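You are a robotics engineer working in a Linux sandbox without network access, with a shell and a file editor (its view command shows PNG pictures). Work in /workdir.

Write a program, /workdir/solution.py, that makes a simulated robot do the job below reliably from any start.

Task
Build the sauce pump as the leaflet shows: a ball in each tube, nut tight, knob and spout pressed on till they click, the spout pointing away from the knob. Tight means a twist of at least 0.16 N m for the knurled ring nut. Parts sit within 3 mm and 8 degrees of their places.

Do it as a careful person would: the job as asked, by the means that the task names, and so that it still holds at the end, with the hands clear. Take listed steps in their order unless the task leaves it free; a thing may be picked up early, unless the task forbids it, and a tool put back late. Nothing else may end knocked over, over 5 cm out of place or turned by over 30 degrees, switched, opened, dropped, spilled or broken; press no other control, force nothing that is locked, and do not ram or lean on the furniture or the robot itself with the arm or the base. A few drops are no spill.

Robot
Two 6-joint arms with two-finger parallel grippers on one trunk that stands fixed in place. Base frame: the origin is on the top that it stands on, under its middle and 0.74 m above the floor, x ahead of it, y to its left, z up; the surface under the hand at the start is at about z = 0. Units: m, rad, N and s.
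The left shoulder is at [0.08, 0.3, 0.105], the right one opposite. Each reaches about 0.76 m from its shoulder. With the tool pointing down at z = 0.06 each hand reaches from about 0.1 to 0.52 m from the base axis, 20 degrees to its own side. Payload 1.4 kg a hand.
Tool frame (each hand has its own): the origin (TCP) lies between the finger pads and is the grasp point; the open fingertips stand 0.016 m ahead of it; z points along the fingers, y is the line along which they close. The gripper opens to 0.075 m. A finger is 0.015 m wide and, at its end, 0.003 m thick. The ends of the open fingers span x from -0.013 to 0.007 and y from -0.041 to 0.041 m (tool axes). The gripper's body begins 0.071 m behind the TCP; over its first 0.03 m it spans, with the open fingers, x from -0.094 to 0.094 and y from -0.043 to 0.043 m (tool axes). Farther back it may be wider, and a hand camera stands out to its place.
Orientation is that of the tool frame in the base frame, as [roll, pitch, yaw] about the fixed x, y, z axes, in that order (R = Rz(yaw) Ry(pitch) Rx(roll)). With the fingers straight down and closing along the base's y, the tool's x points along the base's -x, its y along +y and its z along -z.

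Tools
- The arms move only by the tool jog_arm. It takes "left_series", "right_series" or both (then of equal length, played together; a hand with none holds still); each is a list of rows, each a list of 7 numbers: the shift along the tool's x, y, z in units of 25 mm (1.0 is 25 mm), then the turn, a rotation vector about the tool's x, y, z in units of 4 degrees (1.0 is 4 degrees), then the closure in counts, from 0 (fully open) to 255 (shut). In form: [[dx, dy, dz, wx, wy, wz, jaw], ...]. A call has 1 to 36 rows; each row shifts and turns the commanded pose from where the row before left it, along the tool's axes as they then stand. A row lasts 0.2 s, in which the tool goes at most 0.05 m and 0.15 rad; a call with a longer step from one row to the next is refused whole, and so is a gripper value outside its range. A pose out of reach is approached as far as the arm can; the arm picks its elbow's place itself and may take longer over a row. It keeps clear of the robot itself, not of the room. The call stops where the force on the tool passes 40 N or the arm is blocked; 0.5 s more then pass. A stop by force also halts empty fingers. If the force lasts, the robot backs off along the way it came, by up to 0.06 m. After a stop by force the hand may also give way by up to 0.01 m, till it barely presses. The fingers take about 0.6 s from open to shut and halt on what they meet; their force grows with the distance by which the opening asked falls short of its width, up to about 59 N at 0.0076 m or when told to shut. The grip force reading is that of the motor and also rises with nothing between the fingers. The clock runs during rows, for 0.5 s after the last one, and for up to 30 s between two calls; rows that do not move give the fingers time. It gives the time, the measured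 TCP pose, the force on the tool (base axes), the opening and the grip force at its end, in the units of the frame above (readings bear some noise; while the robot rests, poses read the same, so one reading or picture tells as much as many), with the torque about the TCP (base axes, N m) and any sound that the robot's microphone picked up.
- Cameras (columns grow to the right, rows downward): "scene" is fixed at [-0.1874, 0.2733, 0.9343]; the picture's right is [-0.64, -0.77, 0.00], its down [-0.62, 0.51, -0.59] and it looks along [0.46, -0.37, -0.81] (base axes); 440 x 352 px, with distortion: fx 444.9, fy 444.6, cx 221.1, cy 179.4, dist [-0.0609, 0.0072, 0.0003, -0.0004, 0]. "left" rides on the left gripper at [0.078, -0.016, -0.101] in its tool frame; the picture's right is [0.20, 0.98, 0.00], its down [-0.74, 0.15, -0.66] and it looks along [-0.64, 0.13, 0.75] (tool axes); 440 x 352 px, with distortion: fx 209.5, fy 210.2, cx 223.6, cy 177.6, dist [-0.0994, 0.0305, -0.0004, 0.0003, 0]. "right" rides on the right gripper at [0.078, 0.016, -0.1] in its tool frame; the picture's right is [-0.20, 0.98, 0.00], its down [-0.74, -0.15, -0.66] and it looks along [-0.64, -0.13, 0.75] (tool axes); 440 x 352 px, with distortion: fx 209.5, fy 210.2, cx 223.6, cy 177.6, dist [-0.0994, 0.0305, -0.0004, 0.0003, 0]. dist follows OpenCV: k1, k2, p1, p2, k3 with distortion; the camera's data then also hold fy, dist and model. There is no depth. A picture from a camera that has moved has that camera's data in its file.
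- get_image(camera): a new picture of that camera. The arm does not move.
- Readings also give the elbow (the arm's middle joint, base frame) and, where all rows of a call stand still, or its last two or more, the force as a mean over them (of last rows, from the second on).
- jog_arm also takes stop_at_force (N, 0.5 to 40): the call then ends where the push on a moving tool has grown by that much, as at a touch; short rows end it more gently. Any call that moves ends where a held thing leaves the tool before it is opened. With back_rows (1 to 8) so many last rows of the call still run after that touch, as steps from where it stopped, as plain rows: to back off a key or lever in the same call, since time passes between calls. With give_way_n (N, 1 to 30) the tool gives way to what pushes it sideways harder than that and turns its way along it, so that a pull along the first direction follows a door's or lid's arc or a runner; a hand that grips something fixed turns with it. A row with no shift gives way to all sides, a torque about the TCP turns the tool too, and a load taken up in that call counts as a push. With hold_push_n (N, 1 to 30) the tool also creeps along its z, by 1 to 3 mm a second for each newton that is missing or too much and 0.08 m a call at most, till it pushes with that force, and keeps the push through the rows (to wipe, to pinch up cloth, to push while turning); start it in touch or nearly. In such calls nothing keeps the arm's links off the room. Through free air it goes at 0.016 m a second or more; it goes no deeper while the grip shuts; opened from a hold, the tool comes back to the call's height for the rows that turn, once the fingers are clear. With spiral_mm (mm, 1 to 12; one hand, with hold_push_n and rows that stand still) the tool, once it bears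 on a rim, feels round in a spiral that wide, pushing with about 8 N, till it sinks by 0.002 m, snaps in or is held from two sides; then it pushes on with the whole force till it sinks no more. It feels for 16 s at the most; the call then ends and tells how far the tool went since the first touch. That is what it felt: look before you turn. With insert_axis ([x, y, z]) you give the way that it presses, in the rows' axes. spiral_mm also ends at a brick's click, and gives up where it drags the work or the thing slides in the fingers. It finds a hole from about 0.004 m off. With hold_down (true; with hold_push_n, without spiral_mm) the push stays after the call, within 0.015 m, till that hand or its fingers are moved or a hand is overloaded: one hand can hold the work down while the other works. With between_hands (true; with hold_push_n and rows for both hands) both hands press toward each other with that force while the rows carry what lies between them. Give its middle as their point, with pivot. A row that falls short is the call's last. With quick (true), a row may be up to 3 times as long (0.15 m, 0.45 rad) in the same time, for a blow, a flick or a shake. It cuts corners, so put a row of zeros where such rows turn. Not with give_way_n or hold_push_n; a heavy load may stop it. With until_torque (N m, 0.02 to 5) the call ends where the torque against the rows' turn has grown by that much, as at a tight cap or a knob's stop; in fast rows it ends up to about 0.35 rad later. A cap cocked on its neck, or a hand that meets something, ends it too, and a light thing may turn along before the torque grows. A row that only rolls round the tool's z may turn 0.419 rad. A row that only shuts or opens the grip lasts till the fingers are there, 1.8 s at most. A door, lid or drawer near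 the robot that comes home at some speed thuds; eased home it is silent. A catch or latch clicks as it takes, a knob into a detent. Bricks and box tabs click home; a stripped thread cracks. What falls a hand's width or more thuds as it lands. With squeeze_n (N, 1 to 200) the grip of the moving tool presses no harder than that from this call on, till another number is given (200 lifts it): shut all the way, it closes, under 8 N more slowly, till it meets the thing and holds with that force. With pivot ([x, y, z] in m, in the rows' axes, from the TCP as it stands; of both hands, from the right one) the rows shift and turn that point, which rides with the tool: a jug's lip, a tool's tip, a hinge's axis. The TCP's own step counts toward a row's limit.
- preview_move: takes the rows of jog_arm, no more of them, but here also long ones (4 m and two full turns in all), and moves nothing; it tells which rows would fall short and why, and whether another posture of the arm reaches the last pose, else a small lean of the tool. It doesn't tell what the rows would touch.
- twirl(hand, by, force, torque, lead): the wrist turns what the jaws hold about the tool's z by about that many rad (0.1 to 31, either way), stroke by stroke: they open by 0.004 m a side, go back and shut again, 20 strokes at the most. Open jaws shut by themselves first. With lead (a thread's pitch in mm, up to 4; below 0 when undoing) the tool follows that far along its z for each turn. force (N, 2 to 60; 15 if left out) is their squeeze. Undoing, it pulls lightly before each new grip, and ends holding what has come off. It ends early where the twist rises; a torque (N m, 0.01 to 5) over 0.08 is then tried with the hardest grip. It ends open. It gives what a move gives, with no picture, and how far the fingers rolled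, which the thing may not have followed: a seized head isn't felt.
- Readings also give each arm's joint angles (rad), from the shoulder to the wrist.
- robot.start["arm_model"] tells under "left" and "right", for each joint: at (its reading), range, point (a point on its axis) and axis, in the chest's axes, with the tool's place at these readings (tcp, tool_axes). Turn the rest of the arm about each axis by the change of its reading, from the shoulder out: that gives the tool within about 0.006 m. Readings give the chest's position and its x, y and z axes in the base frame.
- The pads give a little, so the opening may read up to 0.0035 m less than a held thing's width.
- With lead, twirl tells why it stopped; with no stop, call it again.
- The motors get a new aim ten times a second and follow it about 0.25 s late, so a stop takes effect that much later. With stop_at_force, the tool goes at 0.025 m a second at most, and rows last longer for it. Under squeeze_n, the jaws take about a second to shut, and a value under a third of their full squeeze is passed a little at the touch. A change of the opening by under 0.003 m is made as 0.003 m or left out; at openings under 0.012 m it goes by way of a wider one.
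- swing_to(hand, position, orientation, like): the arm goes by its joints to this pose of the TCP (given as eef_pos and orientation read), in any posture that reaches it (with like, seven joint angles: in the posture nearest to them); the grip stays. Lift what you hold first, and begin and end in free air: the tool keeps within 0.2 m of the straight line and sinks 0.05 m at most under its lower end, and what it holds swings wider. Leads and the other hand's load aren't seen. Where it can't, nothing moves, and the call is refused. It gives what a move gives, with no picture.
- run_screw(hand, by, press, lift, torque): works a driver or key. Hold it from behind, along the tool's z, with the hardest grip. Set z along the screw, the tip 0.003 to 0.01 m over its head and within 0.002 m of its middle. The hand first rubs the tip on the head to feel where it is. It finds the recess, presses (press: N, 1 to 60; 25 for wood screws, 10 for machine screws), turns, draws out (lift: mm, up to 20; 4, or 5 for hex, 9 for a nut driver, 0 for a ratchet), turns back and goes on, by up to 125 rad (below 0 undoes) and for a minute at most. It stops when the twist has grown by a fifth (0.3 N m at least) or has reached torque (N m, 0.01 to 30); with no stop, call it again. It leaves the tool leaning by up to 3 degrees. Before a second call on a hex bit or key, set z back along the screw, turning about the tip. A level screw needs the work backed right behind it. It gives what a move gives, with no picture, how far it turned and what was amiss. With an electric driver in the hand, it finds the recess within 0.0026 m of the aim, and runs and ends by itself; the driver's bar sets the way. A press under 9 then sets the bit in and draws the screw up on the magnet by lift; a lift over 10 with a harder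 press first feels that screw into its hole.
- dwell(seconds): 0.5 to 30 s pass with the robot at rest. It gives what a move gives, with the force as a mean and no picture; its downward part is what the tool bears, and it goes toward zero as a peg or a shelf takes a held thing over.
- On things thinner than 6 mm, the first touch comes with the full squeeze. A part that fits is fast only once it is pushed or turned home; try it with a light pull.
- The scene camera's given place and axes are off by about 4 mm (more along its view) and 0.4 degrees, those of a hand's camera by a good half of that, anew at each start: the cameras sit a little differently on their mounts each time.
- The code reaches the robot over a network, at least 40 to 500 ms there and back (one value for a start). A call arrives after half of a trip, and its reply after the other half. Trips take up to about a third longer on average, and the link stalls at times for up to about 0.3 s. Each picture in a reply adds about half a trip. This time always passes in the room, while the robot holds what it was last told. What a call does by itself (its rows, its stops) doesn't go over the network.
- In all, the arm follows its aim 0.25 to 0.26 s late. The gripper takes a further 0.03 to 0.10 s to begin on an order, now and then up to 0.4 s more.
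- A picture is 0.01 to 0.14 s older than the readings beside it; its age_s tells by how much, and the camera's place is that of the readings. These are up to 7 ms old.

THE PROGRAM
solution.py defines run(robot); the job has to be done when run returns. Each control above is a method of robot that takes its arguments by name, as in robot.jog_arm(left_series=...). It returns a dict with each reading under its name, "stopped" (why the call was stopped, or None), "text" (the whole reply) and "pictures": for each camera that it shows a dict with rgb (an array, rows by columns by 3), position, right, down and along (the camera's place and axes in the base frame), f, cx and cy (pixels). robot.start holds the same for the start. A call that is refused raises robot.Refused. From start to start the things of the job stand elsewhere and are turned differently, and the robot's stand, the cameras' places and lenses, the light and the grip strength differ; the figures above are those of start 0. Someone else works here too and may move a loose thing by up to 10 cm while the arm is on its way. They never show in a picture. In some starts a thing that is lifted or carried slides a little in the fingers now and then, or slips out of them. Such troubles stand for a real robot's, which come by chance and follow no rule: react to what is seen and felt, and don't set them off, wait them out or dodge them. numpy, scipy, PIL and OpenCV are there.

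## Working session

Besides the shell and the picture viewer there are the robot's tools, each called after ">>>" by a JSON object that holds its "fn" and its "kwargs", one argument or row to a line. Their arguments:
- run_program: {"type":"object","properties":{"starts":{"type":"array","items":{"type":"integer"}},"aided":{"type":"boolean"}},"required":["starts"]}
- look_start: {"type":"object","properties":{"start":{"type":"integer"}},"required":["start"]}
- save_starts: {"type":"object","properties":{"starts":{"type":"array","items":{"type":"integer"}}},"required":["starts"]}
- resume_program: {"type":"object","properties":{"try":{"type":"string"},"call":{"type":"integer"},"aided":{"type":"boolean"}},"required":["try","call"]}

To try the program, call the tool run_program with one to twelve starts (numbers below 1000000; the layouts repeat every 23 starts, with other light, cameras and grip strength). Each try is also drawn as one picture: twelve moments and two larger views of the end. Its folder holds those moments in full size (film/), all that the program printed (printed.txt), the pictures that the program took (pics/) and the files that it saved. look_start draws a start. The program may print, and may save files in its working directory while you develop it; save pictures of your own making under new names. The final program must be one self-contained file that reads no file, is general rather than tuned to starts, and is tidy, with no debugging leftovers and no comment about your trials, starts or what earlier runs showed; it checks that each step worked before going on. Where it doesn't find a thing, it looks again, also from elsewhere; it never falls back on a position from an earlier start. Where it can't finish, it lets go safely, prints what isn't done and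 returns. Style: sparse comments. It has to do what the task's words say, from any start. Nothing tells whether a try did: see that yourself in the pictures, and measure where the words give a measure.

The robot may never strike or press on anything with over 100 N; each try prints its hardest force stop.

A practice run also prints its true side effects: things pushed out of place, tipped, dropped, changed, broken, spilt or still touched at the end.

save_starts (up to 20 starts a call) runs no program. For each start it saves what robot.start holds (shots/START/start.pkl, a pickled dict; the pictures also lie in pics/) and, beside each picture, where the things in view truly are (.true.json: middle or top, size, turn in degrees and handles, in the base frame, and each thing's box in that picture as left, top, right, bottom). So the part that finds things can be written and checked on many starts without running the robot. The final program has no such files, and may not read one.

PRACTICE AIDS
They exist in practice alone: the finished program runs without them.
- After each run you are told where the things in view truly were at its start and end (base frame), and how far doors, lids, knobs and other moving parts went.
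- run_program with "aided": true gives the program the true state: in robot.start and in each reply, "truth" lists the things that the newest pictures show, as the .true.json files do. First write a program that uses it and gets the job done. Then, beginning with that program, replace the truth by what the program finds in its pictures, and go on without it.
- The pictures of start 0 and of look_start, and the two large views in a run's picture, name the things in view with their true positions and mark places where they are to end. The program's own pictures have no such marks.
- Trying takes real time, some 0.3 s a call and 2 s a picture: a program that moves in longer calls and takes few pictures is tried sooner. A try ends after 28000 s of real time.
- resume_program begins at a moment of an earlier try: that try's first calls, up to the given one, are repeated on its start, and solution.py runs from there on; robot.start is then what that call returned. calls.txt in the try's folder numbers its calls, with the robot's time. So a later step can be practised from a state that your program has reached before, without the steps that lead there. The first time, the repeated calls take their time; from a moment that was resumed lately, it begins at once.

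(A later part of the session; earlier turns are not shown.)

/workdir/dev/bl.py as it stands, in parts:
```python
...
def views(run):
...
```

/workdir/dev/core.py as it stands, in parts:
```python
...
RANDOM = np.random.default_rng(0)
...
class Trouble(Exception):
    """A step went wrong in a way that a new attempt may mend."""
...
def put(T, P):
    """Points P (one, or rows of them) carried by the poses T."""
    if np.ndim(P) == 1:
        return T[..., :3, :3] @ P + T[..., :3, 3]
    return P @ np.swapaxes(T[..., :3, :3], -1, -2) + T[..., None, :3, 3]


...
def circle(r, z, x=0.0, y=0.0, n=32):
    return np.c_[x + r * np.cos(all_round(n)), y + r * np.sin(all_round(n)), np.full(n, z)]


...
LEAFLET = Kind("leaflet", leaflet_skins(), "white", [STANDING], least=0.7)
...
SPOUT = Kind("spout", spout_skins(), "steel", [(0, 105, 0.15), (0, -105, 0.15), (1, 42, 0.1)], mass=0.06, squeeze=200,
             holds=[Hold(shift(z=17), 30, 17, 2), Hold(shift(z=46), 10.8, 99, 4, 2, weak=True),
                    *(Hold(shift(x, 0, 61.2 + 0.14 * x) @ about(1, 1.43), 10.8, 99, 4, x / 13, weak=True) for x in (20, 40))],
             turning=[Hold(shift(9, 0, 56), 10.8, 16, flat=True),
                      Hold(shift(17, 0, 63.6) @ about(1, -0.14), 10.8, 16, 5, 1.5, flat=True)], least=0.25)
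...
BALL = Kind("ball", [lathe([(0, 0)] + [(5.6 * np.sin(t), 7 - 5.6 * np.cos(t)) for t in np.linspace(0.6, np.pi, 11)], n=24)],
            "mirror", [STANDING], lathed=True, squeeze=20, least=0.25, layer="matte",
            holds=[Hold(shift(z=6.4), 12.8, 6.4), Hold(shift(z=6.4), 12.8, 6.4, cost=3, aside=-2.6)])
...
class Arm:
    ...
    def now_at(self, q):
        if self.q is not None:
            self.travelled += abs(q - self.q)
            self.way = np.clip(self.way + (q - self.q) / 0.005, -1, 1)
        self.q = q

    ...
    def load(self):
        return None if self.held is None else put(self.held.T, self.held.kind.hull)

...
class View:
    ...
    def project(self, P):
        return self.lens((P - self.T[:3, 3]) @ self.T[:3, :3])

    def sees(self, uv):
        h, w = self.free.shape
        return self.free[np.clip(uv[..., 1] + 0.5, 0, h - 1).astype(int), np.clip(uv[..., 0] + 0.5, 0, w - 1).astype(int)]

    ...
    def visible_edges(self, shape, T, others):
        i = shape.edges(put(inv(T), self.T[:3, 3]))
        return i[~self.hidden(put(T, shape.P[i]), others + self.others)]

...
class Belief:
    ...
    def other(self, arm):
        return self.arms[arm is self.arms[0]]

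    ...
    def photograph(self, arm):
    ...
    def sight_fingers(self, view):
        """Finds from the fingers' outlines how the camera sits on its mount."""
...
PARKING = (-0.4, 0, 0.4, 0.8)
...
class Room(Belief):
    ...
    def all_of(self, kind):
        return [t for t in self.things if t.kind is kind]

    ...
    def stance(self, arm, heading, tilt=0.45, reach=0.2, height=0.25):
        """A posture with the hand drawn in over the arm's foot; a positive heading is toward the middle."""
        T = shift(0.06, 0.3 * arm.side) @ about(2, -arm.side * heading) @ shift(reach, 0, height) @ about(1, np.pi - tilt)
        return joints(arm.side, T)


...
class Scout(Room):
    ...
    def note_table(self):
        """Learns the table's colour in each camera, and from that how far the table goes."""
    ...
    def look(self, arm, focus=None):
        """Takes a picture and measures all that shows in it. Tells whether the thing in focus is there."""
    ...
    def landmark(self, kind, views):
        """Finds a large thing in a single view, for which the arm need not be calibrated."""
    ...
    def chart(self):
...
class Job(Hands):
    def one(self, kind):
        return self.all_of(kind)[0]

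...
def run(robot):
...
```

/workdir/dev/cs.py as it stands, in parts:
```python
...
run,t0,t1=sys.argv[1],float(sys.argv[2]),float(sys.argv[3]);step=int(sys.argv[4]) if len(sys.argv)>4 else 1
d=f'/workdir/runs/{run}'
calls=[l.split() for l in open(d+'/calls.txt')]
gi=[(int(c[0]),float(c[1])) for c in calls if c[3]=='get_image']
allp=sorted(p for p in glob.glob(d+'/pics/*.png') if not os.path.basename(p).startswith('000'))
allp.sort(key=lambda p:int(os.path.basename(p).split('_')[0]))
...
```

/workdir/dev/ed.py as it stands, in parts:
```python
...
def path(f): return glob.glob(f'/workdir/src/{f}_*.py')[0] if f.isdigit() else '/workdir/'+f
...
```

View /tmp/cs.png

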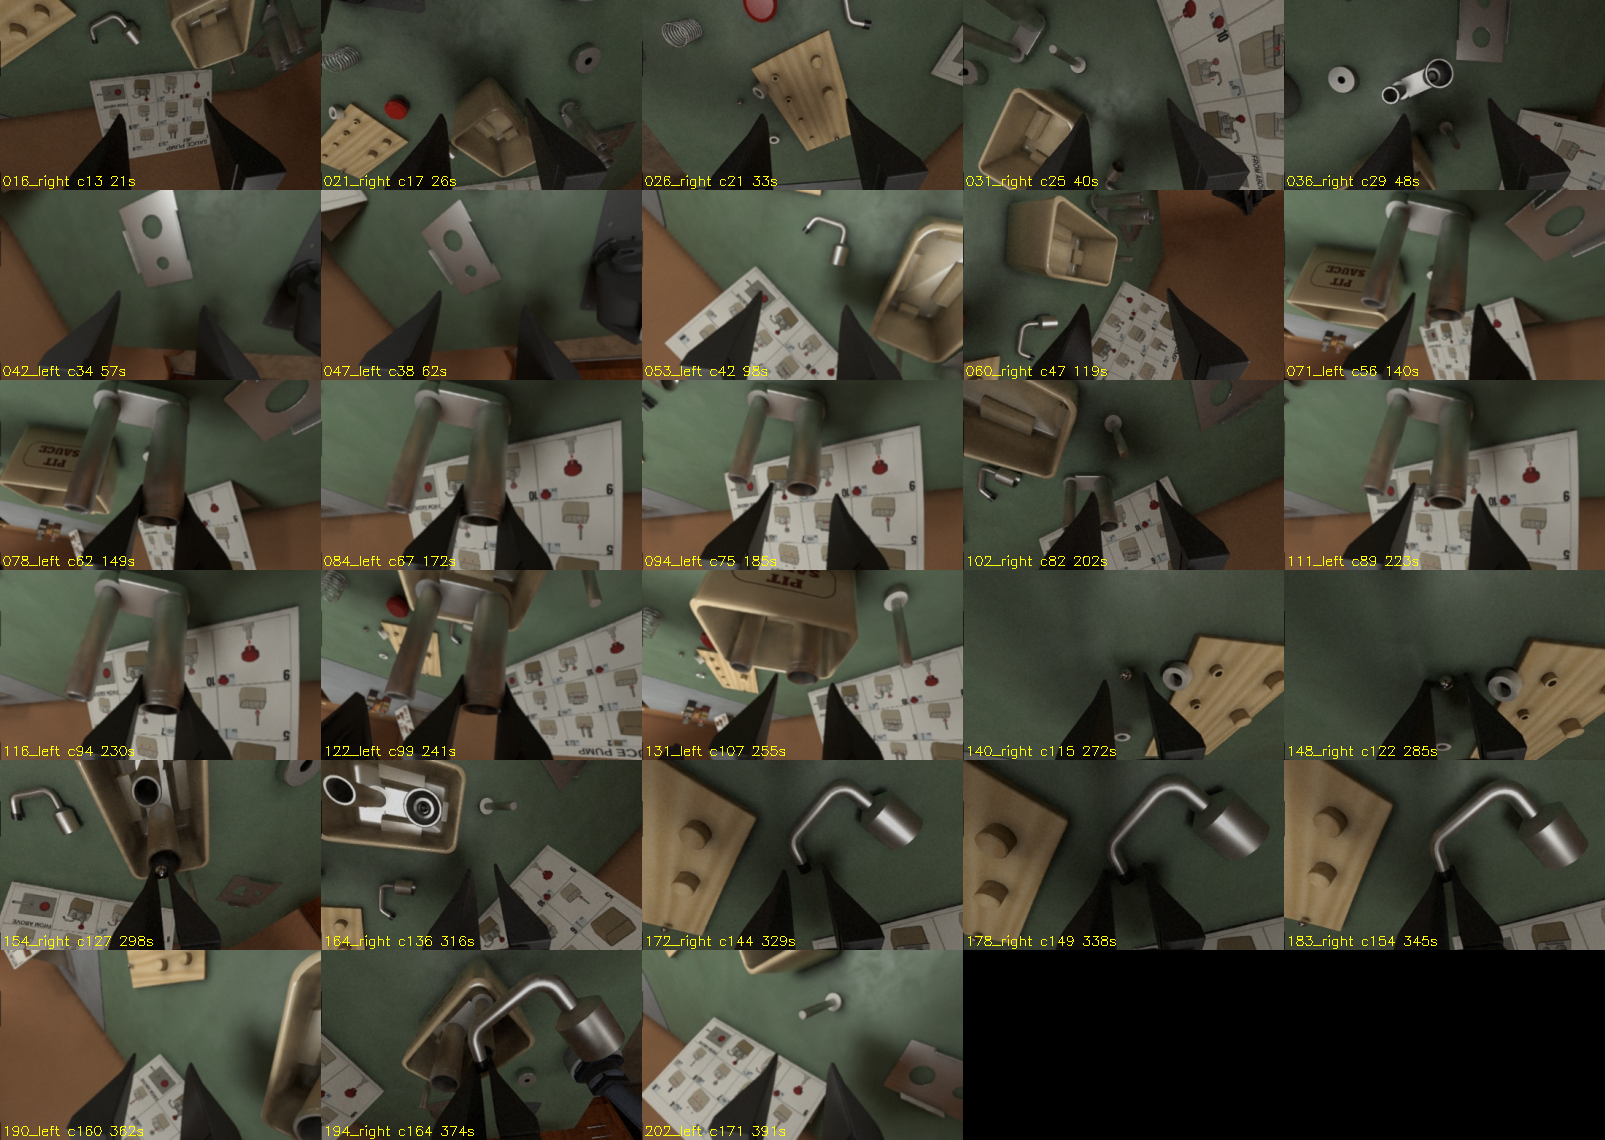

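```bash
cd /workdir && cat src/40_arm.py; cat dev/ed.py; cat dev/fake.py | head -40
```

```text
# ---------------------------------------------------------------- the arms

LINKS = np.array([0.02, 0.264, 0.245, 0.06, 0.074, 0.1663, 0.044])
LOW = np.array([-2.583, -1.535, 0.035, -1.535, 0.035, -2.059])
HIGH = np.array([3.019, 2.059, 3.054, 1.535, 3.106, 2.059])
STIFFNESS = np.array([80.0, 80, 80, 10, 10, 10])
FRICTION = np.array([5, 6, 9, -7, -6.5, 6.5]) / 1000  # as lag in rad; the signs make a shake cancel at the tool
SHAKE = np.geomspace(3.5, 1.5, 7) * (-1) ** np.arange(7)
SWEEP = np.array([0.4, 0.45, 0.4, 0.25, 0.2, 0.1])  # roughly how far the hand goes per rad of each joint
OPEN = 0.075

# How far the true arm may be from its readings. The last two change as it moves.
DOUBTS = dict(zero=[0.01, 0.015, 0.02, 0.06, 0.025, 0.035], flex=[0.002, 0.003, 0.01], play=[0.002] * 3 + [0.005] * 3,
              links=[0.0015] * 7, base=[0.02] * 3 + [0.015] * 3, mount=[0.002] * 3 + [0.003] * 3,
              drift=[0.002] * 3 + [0.003] * 3, slack=[0.001] * 3 + [0.003] * 3)
DOUBT = np.concatenate(list(DOUBTS.values()))
SLOT = {name: slice(end - len(v), end)
        for (name, v), end in zip(DOUBTS.items(), np.cumsum([len(v) for v in DOUBTS.values()]))}

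# Sections of a finger from its root to its tip: z, back and front x, thickness, gap to the pad's plane.
FINGER = np.array([[-66, -50, 13, 20, 3], [-55, -41, 7.8, 23.3, 3.5], [-18, -30.5, 7.8, 7.7, 0], [16, -7, 5.2, 2.3, 0]])


def finger_rings(swell):
    rings = capped([np.array([[f + swell, g, z], [f + swell, t + swell, z], [b - swell, min(t, 8) + swell, z],
                              [b - swell, 0, z]]) + [0, 0, swell] for z, b, f, t, g in FINGER])
    return rings, (rings * [1, -1, 1])[:, ::-1]


def finger_balls():
    balls = []
    for z in (14.5, 11, 7, 3, -1, -6, -11, -17, -24, -32, -41, -51, -60):
        back, front, thick = (np.interp(z, FINGER[:, 0], FINGER[:, k]) for k in (1, 2, 3))
        r = max(thick / 2, 1.5)
        back = min(back, np.interp(z, [-58, -38, -18, 10], [-94, -58, -33, -11]))  # with the web behind the finger
        balls += [(x, r, z, r) for x in np.linspace(back + r, front - r, int((front - back) / (2 * r + 1)) + 1)]
    return np.array(balls) / 1000


FINGER_RINGS, FINGER_BALLS = finger_rings(0), finger_balls()
FINGERS, STOUT_FINGERS = ([Shape([rings]) for rings in finger_rings(swell)] for swell in (0, 1.2))
PALM = Shape([block((-94, -45, -104), (4, 45, -66)), block((-78, -34, -205), (-10, 34, -104)),
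              block((4, -32, -125), (94, 32, -88))])
PALM_BALLS = np.array([(x, y, z, 9) for x, y, z in grid(np.linspace(-87, -1, 6), np.linspace(-36, 36, 5), [-77, -95])
                       if z > -80 or abs(y) > 30 or abs(x + 44) > 40]
                      + [(-44, 0, z, 37) for z in (-120, -145, -170)]
                      + [(x, 0, -118, 12) for x in (5, 25, 45, 65)]) / 1000
LIMB = Shape([block((-36, -36, -30), (36, 36, 290))])


def chain(side, q, links=LINKS):
    """The frames of upper arm, forearm, wrist and tool at the joint angles q."""
    q, L = np.moveaxis(q, -1, 0), np.moveaxis(links, -1, 0)
    upper = shift(0.06, 0.3 * side, 0.105) @ about(2, -side * q[0]) @ shift(L[0]) @ about(1, q[1])
    fore = upper @ shift(z=L[1]) @ about(1, q[2])
    wrist = fore @ shift(-L[3], 0, L[2]) @ about(1, q[3])
    hand = wrist @ shift(z=L[4]) @ about(0, -side * (q[4] - np.pi / 2)) @ about(2, -side * q[5])
    return upper, fore, wrist, hand @ shift(L[6], 0, L[5])


def joints(side, T):
    """The joint angles at which the tool reads T; nan where it is out of reach."""
    w = put(T, np.array([-LINKS[6], 0, -LINKS[5]])) - [0.06, 0.3 * side, 0.105]
    heading = np.arctan2(w[..., 1], w[..., 0])
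    M = about(2, -heading) @ T
    pitch = (np.arctan2(M[..., 0, 2], M[..., 2, 2]) + np.pi / 4) % (2 * np.pi) - np.pi / 4
    swing = -np.arcsin(np.clip(M[..., 1, 2], -1, 1))
    roll = yaw(about(0, -swing) @ about(1, -pitch) @ M)
    x, h = size(w[..., :2]) - LINKS[0] - LINKS[4] * np.sin(pitch), w[..., 2] - LINKS[4] * np.cos(pitch)
    a, b = LINKS[1], np.hypot(LINKS[2], LINKS[3])
    bend = (x * x + h * h - a * a - b * b) / (2 * a * b)
    bend = np.arccos(np.where(abs(bend) < 1, bend, np.nan))
    q2 = np.arctan2(x, h) - np.arctan2(b * np.sin(bend), a + b * np.cos(bend))
    q3 = bend + np.arctan2(LINKS[3], LINKS[2])
    return np.stack([-side * heading, q2, q3, pitch - q2 - q3, np.pi / 2 - side * swing, -side * roll], -1)


def leeway(q):
    """How far the joints are from their stops, a straight elbow, a folded wrist and a wrist over the shoulder."""
    room = np.minimum(q - LOW - [0, 0, 0.45, 0, 0.3, 0], HIGH - q - [0, 0, 0.2, 0, 0.3, 0]).min(-1)
    room = np.minimum(room, 2.68 - abs(q[..., 4] - np.pi / 2 - q[..., 5]))
    pitch = np.cumsum(q[..., 1:4], -1)
    out = np.sin(pitch) @ LINKS[[1, 2, 4]] - LINKS[3] * np.cos(pitch[..., 1])
    return np.nan_to_num(np.minimum(room, 6 * (out - 0.015)), nan=-1.0)


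def weight_torques(q):
    wrist = 1.5 * np.sin(q[..., 1:4].sum(-1)) * np.sin(q[..., 4])
    fore = q[..., 1] + q[..., 2]
    elbow = wrist + 4.6 * np.sin(fore) - 1.1 * np.cos(fore)
    return np.stack([elbow + 8 * np.sin(q[..., 1]), elbow, wrist], -1)


def seen_pose(picture):
    axes = np.c_[picture["right"], picture["down"], picture["along"]]
    return pose(picture["position"], Rotation.from_matrix(axes).as_matrix())


class Arm:
    """One arm: its calibration, and a drive that makes up for the friction and softness of its joints."""

    def __init__(self, robot, name):
        self.robot, self.name, self.side = robot, name, 1.0 if name == "left" else -1.0
        self.errors = np.zeros(len(DOUBT))
        self.way, self.bias, self.travelled = np.zeros(6), np.zeros(6), np.zeros(6)
        self.held, self.jaw, self.heard, self.q = None, 0.0, "", None
        self.read(robot.start)
        self.goal = self.aim = self.q
        self.trail, self.mishaps = [], []
        self.aim_known, self.usable, self.parked, self.first_view = False, False, False, None
        self.mount = inv(chain(self.side, self.q)[3]) @ seen_pose(robot.start["pictures"][name])

    def read(self, reply):
        turn = Rotation.from_euler("xyz", reply[self.name + "_orientation"]).as_matrix()
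        self.now_at(joints(self.side, pose(reply[self.name + "_eef_pos"], turn)))
        self.width, self.twist = reply[self.name + "_gripper_width"], reply[self.name + "_wrist_torque"][2]
        self.posture = list(reply[self.name + "_joint angles"])
        self.listen(reply)

    def listen(self, reply):
        self.heard += " ".join(line for line in reply["text"].splitlines() if line.startswith("heard"))

    def now_at(self, q):
        if self.q is not None:
            self.travelled += abs(q - self.q)
            self.way = np.clip(self.way + (q - self.q) / 0.005, -1, 1)
        self.q = q

    def frames(self, q, errors=None, way=0.0):
        e = self.errors if errors is None else errors
        true = q + e[..., SLOT["zero"]] + e[..., SLOT["drift"]] + e[..., SLOT["slack"]] + e[..., SLOT["play"]] * way
        true[..., 1:4] += e[..., SLOT["flex"]] * weight_torques(q)
        foot = shift(0.06, 0.3 * self.side)
        base = nudge(foot, e[..., SLOT["base"]]) @ inv(foot)
        return [base @ T for T in chain(self.side, true, LINKS + e[..., SLOT["links"]])]

    def tool(self, errors=None):
        return self.frames(self.q, errors, self.way)[3]

    def eye(self, errors=None):
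        """The camera in the tool frame."""
        return nudge(self.mount, (self.errors if errors is None else errors)[..., SLOT["mount"]])

    def solve(self, T, exact=True, way=0.0):
        """The joint readings at which the tool truly is at T."""
        foot = shift(0.06, 0.3 * self.side)
        rough = foot @ inv(nudge(foot, self.errors[SLOT["base"]]))
        want = joints(self.side, rough @ T)
        q = want - self.errors[SLOT["zero"]]
        for _ in range(2 * exact):
            q = q + want - joints(self.side, rough @ self.frames(q, way=way)[3])
        return q

    def balls(self, q, opening):
        """Spheres that cover the arm at the joint readings q: centres, radii and how many belong to the fingers."""
        upper, fore, wrist, tool = self.frames(q)
        along = np.linspace(0, 1, 7)[:, None]
        groups = [(tool @ shift(y=opening / 2), FINGER_BALLS), (tool @ shift(y=-opening / 2), FINGER_BALLS * [1, -1, 1, 1]),
                  (tool, np.vstack([PALM_BALLS, [*put(self.mount, -0.009 * UP), 0.021]])),
                  (wrist, np.array([[-0.055, 0, 0.065, 0.046], [0, 0, 0, 0.04], [0, 0, 0.04, 0.036], [0.045, 0, 0.074, 0.04]])),
                  (fore, along * [0, 0, 0.24, -0.008] + [-0.058, 0, -0.01, 0.046]),
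                  (upper, along * [0, 0, 0.264, 0] + [0, 0, 0, 0.048])]
        centres = np.concatenate([put(T, b[:, :3]) for T, b in groups], -2)
        return centres, np.concatenate([b[:, 3] for _, b in groups]), 2 * len(FINGER_BALLS)

    def opening(self):
        return OPEN * (1 - self.jaw / 255)

    def load(self):
        return None if self.held is None else put(self.held.T, self.held.kind.hull)

    def fingers(self, shapes=FINGERS):
        return [(shape, shift(y=sign * self.width / 2)) for shape, sign in zip(shapes, (1, -1))]

    def solids(self):
        upper, fore, _, tool = self.frames(self.q, way=self.way)
        return ([(shape, tool @ T) for shape, T in self.fingers(STOUT_FINGERS)]
                + [(PALM, tool), (LIMB, upper), (LIMB, fore @ shift(-0.055))])

    def effort(self, q, force, point):
        """How far the joints' aims must lead for a force at a point of the tool frame."""
        P = put(chain(self.side, q[..., None, :] + np.vstack([np.zeros(6), np.eye(6) * 1e-5]))[3], point)
        return ((P[..., 1:, :] - P[..., :1, :]) * np.asarray(force)[..., None, :]).sum(-1) / 1e-5 / STIFFNESS

    def sag(self, q):
        if self.held is None:
            return self.bias
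        kind = self.held.kind
        return self.bias + self.effort(q, UP * 9.8 * kind.mass, put(self.held.T, kind.shape.middle))

    def synchronise(self):
        """Learns the commanded pose, if it is in doubt, by naming one. That is refused too near the robot itself."""
        if not self.aim_known:
            self.bias = np.zeros(6)
            T = chain(self.side, self.q + self.sag(self.q))[3]
            angles = Rotation.from_matrix(T[:3, :3]).as_euler("xyz").tolist()
            with contextlib.suppress(self.robot.Refused):
                self.read(self.robot.swing_to(hand=self.name, position=T[:3, 3].tolist(), orientation=angles, like=self.posture))
                self.aim, self.goal, self.aim_known = joints(self.side, T), self.q, True

    def send(self, aims, **options):
        aims = np.vstack([self.aim, np.clip(aims, LOW + 0.005, HIGH - 0.005)])
        T = chain(self.side, aims)[3]
        step = gap(T[:-1], T[1:])
        pieces = np.maximum(size(step[:, :3]) / 0.046, size(step[:, 3:]) / 0.14).astype(int) + 1
        aims = np.vstack([aims[:1]] + [np.linspace(a, b, n + 1)[1:] for a, b, n in zip(aims, aims[1:], pieces)])
        T = chain(self.side, aims)[3]
        rows = gap(np.eye(4), inv(T[:-1]) @ T[1:]) / np.repeat([0.025, np.radians(4)], 3)
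        rows = np.c_[rows, np.full(len(rows), self.jaw)]
        for first in range(0, len(rows), 36):
            reply = self.robot.jog_arm(**{self.name + "_series": rows[first:first + 36].tolist()}, **options)
            self.read(reply)
            if reply["stopped"] or ("out of reach" in reply["text"] and abs(step).max() > 1e-6):
                self.goal = self.aim = self.q
                self.aim_known = False
                raise Trouble(f"the {self.name} arm {reply['stopped'] or 'fell short'}")
        self.aim = aims[-1]

    def drive(self, path, lead=0.0, shake=0.0, settle=False):
        """Goes through the joint readings of path, one a row. A shake frees the joints of their friction."""
        path = np.atleast_2d(path)
        if shake:
            extra = np.outer((-1) ** np.arange(len(path)), FRICTION) * shake
        else:
            extra = np.clip(np.diff(path, axis=0, prepend=self.goal[None]) / 0.001, -1, 1) * abs(FRICTION)
        aims = path + self.sag(path) + lead
        end = aims[-1] + np.outer(np.r_[SHAKE, 0] if settle else [0], FRICTION)
        self.goal = path[-1]
        self.trail.append(path)
        self.send(np.vstack([aims + extra, end if settle or shake else aims[-1] + extra[-1]]))
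        if settle or shake:
            self.way = self.way / 2
            self.travelled += 0.005

    def line(self, T, step=0.012, start=None):
        """The joint readings that take the tool straight to T."""
        start = self.frames(self.goal)[3] if start is None else start
        x = gap(start, T)
        n = int(max(size(x[:3]), size(x[3:]) * 0.15) / step) + 1
        path = self.solve(nudge(start, np.linspace(0, 1, n + 1)[1:, None] * x))
        if (leeway(path) < -0.02).any():
            raise Trouble(f"the {self.name} arm does not reach")
        return path

    def reach(self, T, tolerance=0.001, step=0.012):
        """Goes straight to T, in free air, and makes up for what the joints fall short."""
        self.drive(self.line(T, step), settle=True)
        for _ in range(3):
            short = self.solve(T, way=self.way) - self.q
            if size(gap(self.tool(), T)[:3]) < tolerance:
                break
            if size(gap(self.frames(self.q)[3], self.frames(self.q + self.bias + short)[3])[:3]) > 0.02:
                raise Trouble(f"the {self.name} hand meets something")
            self.bias = self.bias + 0.7 * short
            self.drive(self.goal, settle=True)

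    def retrace(self):
        """Backs out to where the last long move ended."""
        path, self.trail = np.vstack([self.q] + self.trail)[:0:-1], []
        if len(path):
            away = size((path - self.q) * SWEEP)
            path = path[np.flatnonzero(away < away.min() + 0.004)[-1]:]
            self.bias = self.bias / 2
            self.drive(np.vstack([path[2:-1:2], path[-1]]))
        self.trail = []
        self.synchronise()

    def set_jaw(self, opening, squeeze=None):
        self.jaw = float(np.clip(255 * (1 - opening / OPEN), 0, 255))
        self.send(np.tile(self.aim, (1 if squeeze is None else 2, 1)), **({"squeeze_n": squeeze} if squeeze else {}))


import glob
def path(f): return glob.glob(f'/workdir/src/{f}_*.py')[0] if f.isdigit() else '/workdir/'+f
def sub(f,a,b):
    f=path(f);s=open(f).read()
    if s.count(a)!=1: print('FAILED',f,repr(a[:70]),s.count(a));return
    open(f,'w').write(s.replace(a,b))
def cut(f,a,b,new):
    f=path(f);s=open(f).read();assert s.count(a)==1,(f,a,s.count(a));i=s.index(a);j=s.index(b,i+1) if b else len(s);open(f,'w').write(s[:i]+new+s[j:])
"""kinematic stand-in for the robot, to catch errors before a real run"""
from util import *
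import core as C, json
from scipy.spatial.transform import Rotation as Ro
class Fake:
    class Refused(Exception): pass
    def __init__(s,n):
        s.start=pickle.load(open(f'/workdir/shots/{n}/start.pkl','rb'));s.t=0;s.w={}
        D=[]
        for f in glob.glob(f'/workdir/shots/{n}/pics/*.true.json'):
            t=json.load(open(f));D+=t if isinstance(t,list) else t['things']
        s.start['truth']=s.truth=D;s.T={};s.M={}
        for h in ('left','right'):
            s.T[h]=C.pose(s.start[h+'_eef_pos'],Ro.from_euler('xyz',s.start[h+'_orientation']).as_matrix());s.M[h]=C.inv(s.T[h])@C.seen_pose(s.start['pictures'][h]);s.w[h]=.075
    def rep(s):
        r=dict(stopped=None,text='',time=s.t,pictures={})
        for h,T in s.T.items(): r.update({h+'_eef_pos':T[:3,3].tolist(),h+'_orientation':Ro.from_matrix(T[:3,:3]).as_euler('xyz').tolist(),h+'_gripper_width':s.w[h],h+'_wrist_torque':[0,0,0],h+'_joint angles':[0]*7})
        return r
    def swing_to(s,hand,position,orientation,like=None): s.T[hand]=C.pose(position,Ro.from_euler('xyz',orientation).as_matrix());s.t+=1;return s.rep()
    def jog_arm(s,**k):
        for h in s.T:
            for r in k.get(h+'_series',[]):
                r=np.array(r);assert C.size(r[:3])<=2 and C.size(r[3:6])*np.radians(4)<=.15
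                s.T[h]=s.T[h]@C.nudge(np.eye(4),r[:6]*np.repeat([.025,np.radians(4)],3));s.t+=.2;s.w[h]=.075*(1-r[6]/255)
        s.t+=.8;return s.rep()
    def get_image(s,camera):
        T=s.T[camera]@s.M[camera];s.t+=.4
        return dict(truth=s.truth,pictures={camera:{**s.start['pictures'][camera],'position':T[:3,3],'right':T[:3,0],'down':T[:3,1],'along':T[:3,2]}})
if __name__=='__main__':
    import runpy,sys,os;os.chdir('/tmp');r=Fake(int(sys.argv[1]));runpy.run_path('/workdir/solution.py')['run'](r);print('time',r.t)
```

```bash
cd /workdir && cat src/50_view.py; grep -n "RANDOM =" src/*.py
```

```text
# ---------------------------------------------------------------- pictures

ROWS = 250  # the gripper fills the rest of the picture
TAN = np.array([0.23, -0.09])  # how much redder and bluer than the table the board and the crock are


def pick(image, uv):
    flat = np.asarray(uv, np.float32).reshape(-1, 2)
    padded = np.resize(flat, (-(-len(flat) // 500) * 500, 2)).reshape(-1, 500, 2)
    values = cv2.remap(image, padded, None, cv2.INTER_LINEAR)
    return values.reshape(padded.size // 2, -1)[:len(flat)].reshape(*uv.shape[:-1], -1)


def doubled(n):
    """A direction without its sign."""
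    return np.stack([n[..., 0] ** 2 - n[..., 1] ** 2, 2 * n[..., 0] * n[..., 1]], -1)


def chroma(rgb):
    tone = np.log(rgb.astype(np.float32) + 8)
    return tone - tone[..., 1:2] * np.float32([1, 0, 1])


def oddness(tone, light, sample):
    """In standard deviations, how far each pixel's colour is from those of the sample, under the light round it."""
    X = np.dstack([tone, light])[sample][::1 + sample.sum() // 4000]
    if len(X) < 60:
        return np.full(sample.shape, np.inf, np.float32)
    middle, S = np.median(X, 0), np.diag([0.06, 0.4, 0.06, 0.4]) ** 2
    for _ in range(3):
        usual = X[((X - middle) @ np.linalg.inv(S) * (X - middle)).sum(1) < 9]
        middle, S = usual.mean(0), np.cov(usual.T) * 1.2 + np.diag([0.008, 0.07, 0.008, 0.02]) ** 2
    shade, slope = np.minimum(light - middle[3], 0.3), S[3, :3] / S[3, 3]
    S, slope[1] = S[:3, :3] - np.outer(slope, S[3, :3]), 1
    off = np.float32(tone - middle[:3] - shade[..., None] * slope)
    return np.sqrt(np.einsum("ijk,ijk->ij", off @ np.float32(np.linalg.inv(S)), off) / (1 + 3 * shade ** 2))


class View:
    """A picture of a hand camera. T is the camera's pose: x right, y down, z ahead."""

    def __init__(self, picture, arm, others):
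        self.rgb = np.array(picture["rgb"][:ROWS], np.uint8)
        self.f = np.array([picture["f"], picture.get("fy", picture["f"])])
        self.c = np.array([picture["cx"], picture["cy"]])
        self.k = np.asarray(picture.get("dist", np.zeros(5)), float)
        self.arm, self.q, self.way, self.others = arm, arm.q, arm.way, others
        self.T = arm.tool() @ arm.eye()
        self.fingers, self.shares = arm.fingers(), {}
        self.matte = np.zeros(self.rgb.shape[:2], np.uint8)
        self.mask_fingers()

    def part_from_ground(self, table, board):
        """Sets the matte: how surely each pixel shows neither the table nor the board."""
        tone = chroma(cv2.GaussianBlur(self.rgb, (0, 0), 0.8))
        light, hue = np.log(cv2.medianBlur(self.rgb[..., 1].copy(), 45) + np.float32(8)), (tone - table)[..., ::2]
        whole, slab, top = masks = np.zeros((3, *self.free.shape), np.uint8)
        height = BOARD.points[:, 2]
        for mask, part in zip(masks, (height < 1, height < 0.0101, abs(height - 0.01) < 1e-4)):
            self.cover(mask, put(inv(self.T) @ board, BOARD.points[part]), 1)
        whole, slab = (cv2.dilate(mask, np.ones((5, 5))) > 0 for mask in (whole, slab))
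        top = cv2.erode(top, np.ones((5, 5))) > 0
        odd = np.where(top, np.inf, oddness(tone, light, self.free & ~whole & (size(hue) < 0.1)))
        if whole.any():
            wood = oddness(tone, light, self.free & top & (size(hue - TAN) < 0.15))
            mixed = size(hue - np.clip(hue @ TAN / (TAN @ TAN), 0, 1.3)[..., None] * TAN) / 0.025
            odd = np.min([odd, np.where(whole, wood, np.inf), np.where(slab & ~top, mixed, np.inf)], 0)
        self.matte = np.uint8(np.clip((odd - 2.5) / 3, 0, 1) * 255)

    def mask_fingers(self, rim=7):
        taken = np.ones(self.rgb.shape[:2], np.uint8)
        taken[3:-2, 4:-3] = 0
        for shape, T in self.fingers:
            self.cover(taken, put(inv(self.arm.eye()) @ T, shape.P), rim, 1.4)
        self.free = taken == 0

    def cover(self, mask, P, rim, beyond=3.0):
        """Marks the hull of the points P, given in the camera's frame."""
        uv = self.lens(P[P[:, 2] > 0.01])
        uv = uv[(abs(uv - self.c) < beyond * self.c).all(1)]
        if len(uv):
            hull = cv2.convexHull(np.round(uv).astype(np.int32))
            cv2.fillConvexPoly(mask, hull, 1)
            cv2.polylines(mask, [hull], True, 1, rim)

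    @functools.lru_cache(8)
    def slopes(self, layer):
        """Gradients and grain of a layer of the picture.

        "fine": as it is; "coarse": without thin lines; "filled": without the gaps between thin lines; or its "matte".
        """
        rgb = cv2.medianBlur(self.rgb, 5) if layer == "coarse" else self.rgb
        tone = np.dstack([self.matte / np.float32(900)] * 3) if layer == "matte" else np.log(rgb.astype(np.float32) + 25)
        if layer == "filled":
            tone = cv2.GaussianBlur(np.dstack([tone.mean(2), 4 * (tone[..., 0] - tone[..., 1])]), (0, 0), 0.8)
            disc = cv2.getStructuringElement(cv2.MORPH_ELLIPSE, (11, 11))
            tone = np.dstack([cv2.morphologyEx(tone, way, disc) for way in (cv2.MORPH_CLOSE, cv2.MORPH_OPEN)])
        tone = cv2.GaussianBlur(tone, (0, 0), 0.7 if layer in ("fine", "coarse") else 1.2)
        gx, gy = (cv2.Sobel(tone, -1, *d, scale=0.125) for d in ((1, 0), (0, 1)))
        return gx, gy, 3 * float(np.sqrt(np.percentile((gx * gx + gy * gy)[::3, ::3].sum(2), 35))) + 0.009

    def edge_field(self, layer="fine"):
        """Direction and clearness of the edge at each pixel."""
        gx, gy, grain = self.slopes(layer)
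        xx, yy, xy = (np.einsum("ijk,ijk->ij", a, b) for a, b in ((gx, gx), (gy, gy), (gx, gy)))
        return np.dstack([xx - yy, 2 * xy]) * (self.free / (xx + yy + grain ** 2))[..., None]

    def lens(self, Q):
        (k1, k2, p1, p2, _), (fx, fy), (cx, cy) = self.k.tolist(), self.f.tolist(), self.c.tolist()
        depth = np.maximum(Q[..., 2], 1e-3)
        x, y = Q[..., 0] / depth, Q[..., 1] / depth
        r2 = np.minimum(x * x + y * y, 4)
        bulge = 1 + (k1 + k2 * r2) * r2 + 2 * (p2 * x + p1 * y)
        return np.stack([(x * bulge + p2 * r2) * fx + cx, (y * bulge + p1 * r2) * fy + cy], -1)

    def rays(self, uv):
        matrix = np.array([[self.f[0], 0, self.c[0]], [0, self.f[1], self.c[1]], [0, 0, 1]])
        x = cv2.undistortPoints(np.array(uv, float)[:, None], matrix, self.k)[:, 0]
        return np.c_[x, np.ones(len(x))] @ self.T[:3, :3].T

    def project(self, P):
        return self.lens((P - self.T[:3, 3]) @ self.T[:3, :3])

    def sees(self, uv):
        h, w = self.free.shape
        return self.free[np.clip(uv[..., 1] + 0.5, 0, h - 1).astype(int), np.clip(uv[..., 0] + 0.5, 0, w - 1).astype(int)]

    def hidden(self, P, others):
        hidden = np.zeros(len(P), bool)
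        for shape, T in others:
            back = inv(T)
            hidden[~hidden] = shape.hides(put(back, self.T[:3, 3]), put(back, P[~hidden]))
        return hidden

    def visible_edges(self, shape, T, others):
        i = shape.edges(put(inv(T), self.T[:3, 3]))
        return i[~self.hidden(put(T, shape.P[i]), others + self.others)]

    def trace(self, shape, T, i):
        """For the edge points i: pixels, normals, lengths in pixels, and how a nudge moves them along the normals."""
        P = put(T, shape.P[i])
        uv = self.project(P)
        slope = (self.project(P[:, None] + np.eye(3) * 1e-5) - uv[:, None]) / 1e-5
        along = ((shape.tangent[i] @ T[:3, :3].T)[..., None] * slope).sum(1)
        n = unit(along[:, ::-1] * [-1, 1])
        g = (slope * n[:, None]).sum(2)
        return uv, n, np.minimum(size(along) * shape.length[i], 4), np.c_[g, np.cross(P - T[:3, 3], g)]

    def seek(self, uv, n, reach, layer):
        """Along each normal, the offset of the likeliest edge and how clear that is."""
        s = np.arange(-reach - 0.5, reach + 0.6, 0.5)
        spots = (uv[:, None] + s[None, :, None] * n[:, None]).astype(np.float32)
        gx, gy, grain = self.slopes(layer)
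        gx, gy = (cv2.remap(g, spots, None, cv2.INTER_CUBIC) for g in (gx, gy))
        across = ((gx * n[:, 0, None, None] + gy * n[:, 1, None, None]) ** 2).sum(2)
        along = (gx * gx + gy * gy).sum(2) - across
        e = np.sqrt(across)
        peak = (e[:, 1:-1] >= e[:, :-2]) & (e[:, 1:-1] > e[:, 2:]) & self.sees(spots[:, 1:-1])
        clear = (np.maximum(across - 3 * along, 0) / (across + grain ** 2))[:, 1:-1] * peak
        i, j = np.arange(len(uv)), (clear * e[:, 1:-1] ** 0.3 * np.exp(-(s[1:-1] / reach) ** 2)).argmax(1)
        a, b, c = e[i, j], e[i, j + 1], e[i, j + 2]
        return s[j + 1] + 0.25 * np.clip((a - c) / np.minimum(a - 2 * b + c, -1e-9), -1, 1), clear[i, j]

    def blob(self, uv, n, seen):
        """As seek does, for a small round thing that mirrors the table and so has no clear outline."""
        start = centre = (uv.min(0) + uv.max(0)) / 2
        radius = size(uv - centre).mean()
        disc = grid(*[np.linspace(-1.8, 1.8, 19)] * 2)
        for _ in range(4):
            spots = centre + disc * radius
            shown = self.sees(spots)
            matte = pick(self.matte, spots)[:, 0] / 255 * shown
            weight = matte * np.clip(1.4 - size(disc), 0, 0.5)
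            centre = centre + radius * weight @ disc / (weight.sum() + 1)
        clear = matte[size(disc) < 0.65].mean() - 0.7 * matte[size(disc) > 1.45].mean()
        clear = 0.7 * max(clear, 0) * shown[size(disc) < 1].mean() ** 3 * min(self.glint(centre, radius) / 0.25, 1)
        return n[seen] @ (centre - start), clear

    def glints(self):
        """How much each pixel outshines those round it."""
        tone = cv2.GaussianBlur(np.log(self.rgb[..., 1] + np.float32(12)), (0, 0), 0.6)
        return cv2.morphologyEx(tone, cv2.MORPH_TOPHAT, np.ones((5, 5)))

    def glint(self, centre, radius):
        disc = grid(*[np.arange(-16, 17)] * 2)
        return pick(self.glints, np.round(centre) + disc[size(disc) < 0.9 * radius + 1]).max()

    def evidence(self, shape, T, i, reach):
        """Linear equations for the nudge that fits the edge points i: slopes, offsets, weights, length in view."""
        uv, n, length, J = self.trace(shape, T, i)
        seen = self.sees(uv)
        if not seen.any():
            return J[seen], length[seen], length[seen], 0.0
        if shape.layer == "matte":
            offset, clear = self.blob(uv, n, seen)
        else:
            offset, clear = self.seek(uv[seen], n[seen], reach, shape.layer)
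        return J[seen], offset, clear * length[seen], length[seen].sum()


def search(items, edges, S):
    """The nudges, within their covariance S, that lay the items' edge points best on the pictures' edges."""
    picked, metric, total = [], np.zeros_like(S), 1e-9
    for k, ((view, shape, T, _), i) in enumerate(zip(items, edges)):
        uv, n, length, J = view.trace(shape, T, i)
        seen = length * view.sees(uv)
        metric[6 * k:6 * k + 6, 6 * k:6 * k + 6] = J.T @ (J * seen[:, None])
        total += seen.sum()
        picked.append((shape.P[i], doubled(n), length * (abs(uv - view.c) < view.c + 30).all(1)))
    values, axes = np.linalg.eigh(S)
    root = axes * np.sqrt(np.maximum(values, 0))
    values, axes = np.linalg.eigh(root.T @ metric @ root / total)
    pixels, root = np.sqrt(values[values > 0.3]), root @ axes[:, values > 0.3]
    blur = size(pixels)
    if blur < 1.6:
        return np.zeros((len(items), 6)), blur
    share = 260 / (sum(length.sum() for _, _, length in picked) + 1e-9)
    chosen = [RANDOM.random(len(length)) < length * share for _, _, length in picked]
    coarse = blur > 4 and any(shape.radius > 0.2 for _, shape, _, _ in items)
    sources = [(view, "coarse" if coarse else shape.layer) for view, shape, _, _ in items]
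    fields = {source: source[0].edge_field(source[1]) for source in set(sources)}
    z = RANDOM.normal(0, 1.25, (3000 if blur > 8 else 800, len(pixels)))
    for sigma, keep in ((6, 60), (4, 40), (2.5, 25), (1.6, 12), (1.0, 1)):
        if sigma > 0.75 * blur + 0.5:
            continue
        blurred = {source: cv2.GaussianBlur(field, (0, 0), sigma) for source, field in fields.items()}
        x, score = (z @ root.T).reshape(len(z), -1, 6), np.zeros(len(z))
        for k, ((view, _, T, _), (P, want, length), i) in enumerate(zip(items, picked, chosen)):
            if i.any():
                uv = view.lens(put(inv(view.T) @ nudge(T, x[:, k]), P[i]))
                weight = np.maximum(length[i], 1 / share)[:, None] / total
                score += (pick(blurred[sources[k]], uv) * want[i] * weight).sum((1, 2)) * max(sigma, 1.5)
        best = z[np.argsort(0.006 * (z * z).sum(1) - score)[:keep]]
        step = np.minimum(0.5 * sigma / pixels, 0.4)
        z = np.vstack([best, best[RANDOM.integers(keep, size=500)] + RANDOM.normal(0, step, (500, len(step)))])
    return (root @ z[0]).reshape(-1, 6), blur


def fit(items, S):
    """Fits items (view, shape, pose, what may hide it) whose nudges have the joint covariance S.

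    Returns for each its nudge, information matrix and vector, the share of its outline found, that outline's length
    in pixels, and lastly how many pixels the search had to span.
    """
    n = len(items)
    edges = [view.visible_edges(shape, T, others) for view, shape, T, others in items]
    x, blur = search(items, edges, S)
    H, g, traced = np.zeros((n, 6, 6)), np.zeros((n, 6)), np.zeros((n, 6))
    levers = [lever(-T[:3, :3] @ shape.middle) for _, shape, T, _ in items]
    flaws = np.array([G @ np.diag(np.repeat([0.0003, 0.003], 3) ** 2) @ G.T for G in levers])
    for reach in (3, 2.5, 2, 1.5, 1.5) if blur > 0.8 else (2, 1.5, 1.5):
        rows = []
        for k, (view, shape, T, others) in enumerate(items):
            if size((x[k] - traced[k]) * np.repeat([1, 0.04], 3)) > 0.003:
                edges[k], traced[k] = view.visible_edges(shape, nudge(T, x[k]), others), x[k]
            J, offset, weight, length = view.evidence(shape, nudge(T, x[k]), edges[k], reach)
            rows.append((J, offset + J @ x[k], weight, length))
        for _ in range(4):
            for k, (J, offset, weight, _) in enumerate(rows):
                w = 0.6 * weight / (1 + ((J @ x[k] - offset) * 2.5 / reach) ** 2) ** 2
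                H[k], g[k] = J.T @ (J * w[:, None]), J.T @ (w * offset)
            damp = np.linalg.inv(np.eye(6) + H @ flaws)
            H, g = damp @ H, (damp @ g[..., None])[..., 0]
            x = (S @ np.linalg.solve(np.eye(6 * n) + block_diag(*H) @ S, g.ravel())).reshape(n, 6)
    found = np.array([(weight * np.exp(-(J @ y - offset) ** 2)).sum() for y, (J, offset, weight, _) in zip(x, rows)])
    length = np.array([row[3] for row in rows])
    return x, H, g, found / np.maximum(length, 1), length, blur


src/10_geometry.py:18:RANDOM = np.random.default_rng(0)
```

```bash
cd /workdir && cat > dev/off.py <<'E'
"""offline replay of a final-build run from its pics"""
import sys,glob,json,os,cv2,numpy as np,pickle
import core as C
from core import *
from scipy.spatial.transform import Rotation as Ro
np.set_printoptions(precision=3,suppress=True,linewidth=200)
def pic(p):
    d=json.load(open(p[:-4]+'.json'));d['rgb']=cv2.imread(p)[...,::-1].copy();return d
class Rob:
    class Refused(Exception): pass
    def __init__(s,run):
        d=f'/workdir/runs/{run}'
        s.pics=sorted((p for p in glob.glob(d+'/pics/*.png') if not os.path.basename(p).startswith('000')),key=lambda p:int(os.path.basename(p).split('_')[0]))
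        s.start=pickle.load(open(f'/workdir/shots/{run.split("start")[1]}/start.pkl','rb'));s.k=0
    def get_image(s,camera):
        p=s.pics[s.k];s.k+=1;return dict(text='',pictures={camera:pic(p)})
    def next_arm(s): return int('right' in os.path.basename(s.pics[s.k]))
def surveyed(run,seed=0,count=None):
    C.RANDOM.bit_generator.state=np.random.default_rng(seed).bit_generator.state
    r=Rob(run);j=Job(r)
    def snap():
        arm=j.arms[r.next_arm()];o=j.other(arm);o.now_at(j.stance(o,PARKING[0]));return arm
    for n in range(6):
        arm=snap();j.views.append(j.photograph(arm))
        if arm.first_view is None: arm.first_view,arm.usable=j.views[-1],True;j.sight_fingers(arm.first_view)
        if n==2: j.note_table();j.landmark(LEAFLET,j.views)
    j.note_table()
    for n in range(12): j.look(snap())
    j.note_table()
    def look_at(*a,focus=None,**k):
        print('  extra look',os.path.basename(r.pics[r.k]));
        if r.k>(count or 24): raise Trouble('no more')
        return j.look(snap(),focus)
    j.look_at=look_at
    return j,r
if __name__=='__main__':
    for seed in range(int(sys.argv[2])):
        j,r=surveyed(sys.argv[1],seed)
        bg=j.best_guess
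        def g(kind,*a,**k):
            o=bg(kind,*a,**k)
            if kind in (BALL,SPOUT): print('  ',kind.name,np.round(o[:2],2),None if o[2] is None else put(o[2],kind.shape.middle))
            return o
        j.best_guess=g
        try: j.chart()
        except Trouble as e: print(e)
        for t in j.things:
            if t.kind in (BALL,SPOUT): print(t.kind.name,put(t.T,t.kind.shape.middle),'tip',put(t.T,np.array([.073,0,.047])) if t.kind is SPOUT else '')
E
true
```

```text
(no output)
```

>>> {"fn": "save_starts", "kwargs": {
  "starts": [312,315]
}}

```text
shots/312: start.pkl, pics/000_scene.true.json, pics/000_right.true.json, pics/000_left.true.json
shots/315: start.pkl, pics/000_scene.true.json, pics/000_right.true.json, pics/000_left.true.json
```

```bash
cd /workdir && nproc; time dev/py off.py 038_start312 3
```

```text
2
   spout [0.48 0.44] [ 0.376 -0.207  0.016]
   ball [0.62 0.63] [ 0.242 -0.438  0.008]
   ball [0.28 0.4 ] [ 0.408 -0.24   0.005]
  extra look 053_left.png
   ball [0.11 0.34] [ 0.477 -0.475  0.019]
  extra look 057_right.png
   ball [0.19 0.41] [ 0.407 -0.241  0.005]
  extra look 060_right.png
   ball [0.22 0.39] [ 0.407 -0.24   0.005]
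  extra look 068_left.png
spout [ 0.378 -0.207  0.016] tip [ 0.399 -0.243  0.016]
ball [ 0.242 -0.438  0.007] tip 
ball [ 0.407 -0.24   0.007] tip 
   spout [0.48 0.44] [ 0.377 -0.208  0.015]
   ball [0.63 0.68] [ 0.243 -0.438  0.008]
   ball [0.28 0.44] [ 0.408 -0.241  0.005]
  extra look 053_left.png
   ball [0.24 0.44] [ 0.407 -0.241  0.005]
  extra look 057_right.png
spout [ 0.377 -0.207  0.015] tip [ 0.4   -0.243  0.013]
ball [ 0.243 -0.438  0.007] tip 
ball [ 0.407 -0.241  0.007] tip 
  extra look 053_left.png
  extra look 057_right.png
   spout [0.48 0.4 ] [ 0.377 -0.207  0.014]
   ball [0.63 0.59] [ 0.242 -0.438  0.008]
   ball [0.27 0.43] [ 0.406 -0.241  0.005]
  extra look 060_right.png
   ball [0.25 0.41] [ 0.406 -0.241  0.005]
  extra look 068_left.png
   ball [0.26 0.42] [ 0.406 -0.241  0.005]
  extra look 071_left.png
spout [ 0.377 -0.207  0.014] tip [ 0.399 -0.243  0.013]
ball [ 0.242 -0.438  0.007] tip 
ball [ 0.406 -0.241  0.007] tip 
real	2m39.155s
user	2m33.780s
sys	0m3.859s
```

```bash
cd /workdir && cat > dev/_t.py <<'E'
from off import *
j,r=surveyed('038_start312',1)
try: j.chart()
except Trouble as e: print(e)
sp=j.one(SPOUT);ims=[]
print(sp.T, sp.T[2,:3])
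for v in j.views:
    c=v.project(put(sp.T,SPOUT.shape.middle))
    if not v.sees(c): continue
    k=6;im=cv2.resize(v.rgb[...,::-1],None,fx=k,fy=k,interpolation=cv2.INTER_CUBIC);im=np.uint8(255*(im/255)**.7)
    for t in [sp]+j.all_of(BALL):
        for u in v.project(put(t.T,t.kind.shape.P[v.visible_edges(t.kind.shape,t.T,[])])):
            cv2.circle(im,tuple(np.int32((u+.5)*k).tolist()),1,(0,255,255) if t is sp else (0,0,255),-1)
    im=cv2.getRectSubPix(im,(520,520),tuple((c*k).tolist()));ims.append(im)
while len(ims)%3: ims.append(ims[0]*0)
cv2.imwrite('/tmp/cs.png',np.vstack([np.hstack(ims[i:i+3]) for i in range(0,len(ims),3)]))
E
dev/py _t.py; grep -A25 '"pump spout"' shots/312/pics/000_scene.true.json | tr -d '\n ' | cut -c1-500
```

```text
  extra look 053_left.png
  extra look 057_right.png
  extra look 060_right.png
[[ 0.734 -0.174 -0.657  0.377]
 [-0.676 -0.285 -0.679 -0.157]
 [-0.069  0.942 -0.327  0.026]
 [ 0.     0.     0.     1.   ]] [-0.069  0.942 -0.327]
{"time_s":0.0,"things":[{"name":"saucecrock","centre":[0.259,-0.068,0.055],"size":[0.15,0.1,0.11],"yaw":48.0,"tilt":0,"foot_top_z":[0.0,0.11],"box":[194,170,248,223]},{"name":"pumpbody","centre":[0.246,0.116,0.065],"size":[0.102,0.04,0.13],"yaw":-135.0,"tilt":0,"foot_top_z":[0.0,0.13],"box":[172,216,207,255]},{"name":"valveball","centre":[0.246,-0.431,0.007],"size":[0.013,0.013,0.013],"yaw":173.0,"tilt":0,"foot_top_z":[0.0,0.013]},{"name":"valveball","centre":[0.481,-0.466,0.017],"size":[0.013,0
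```

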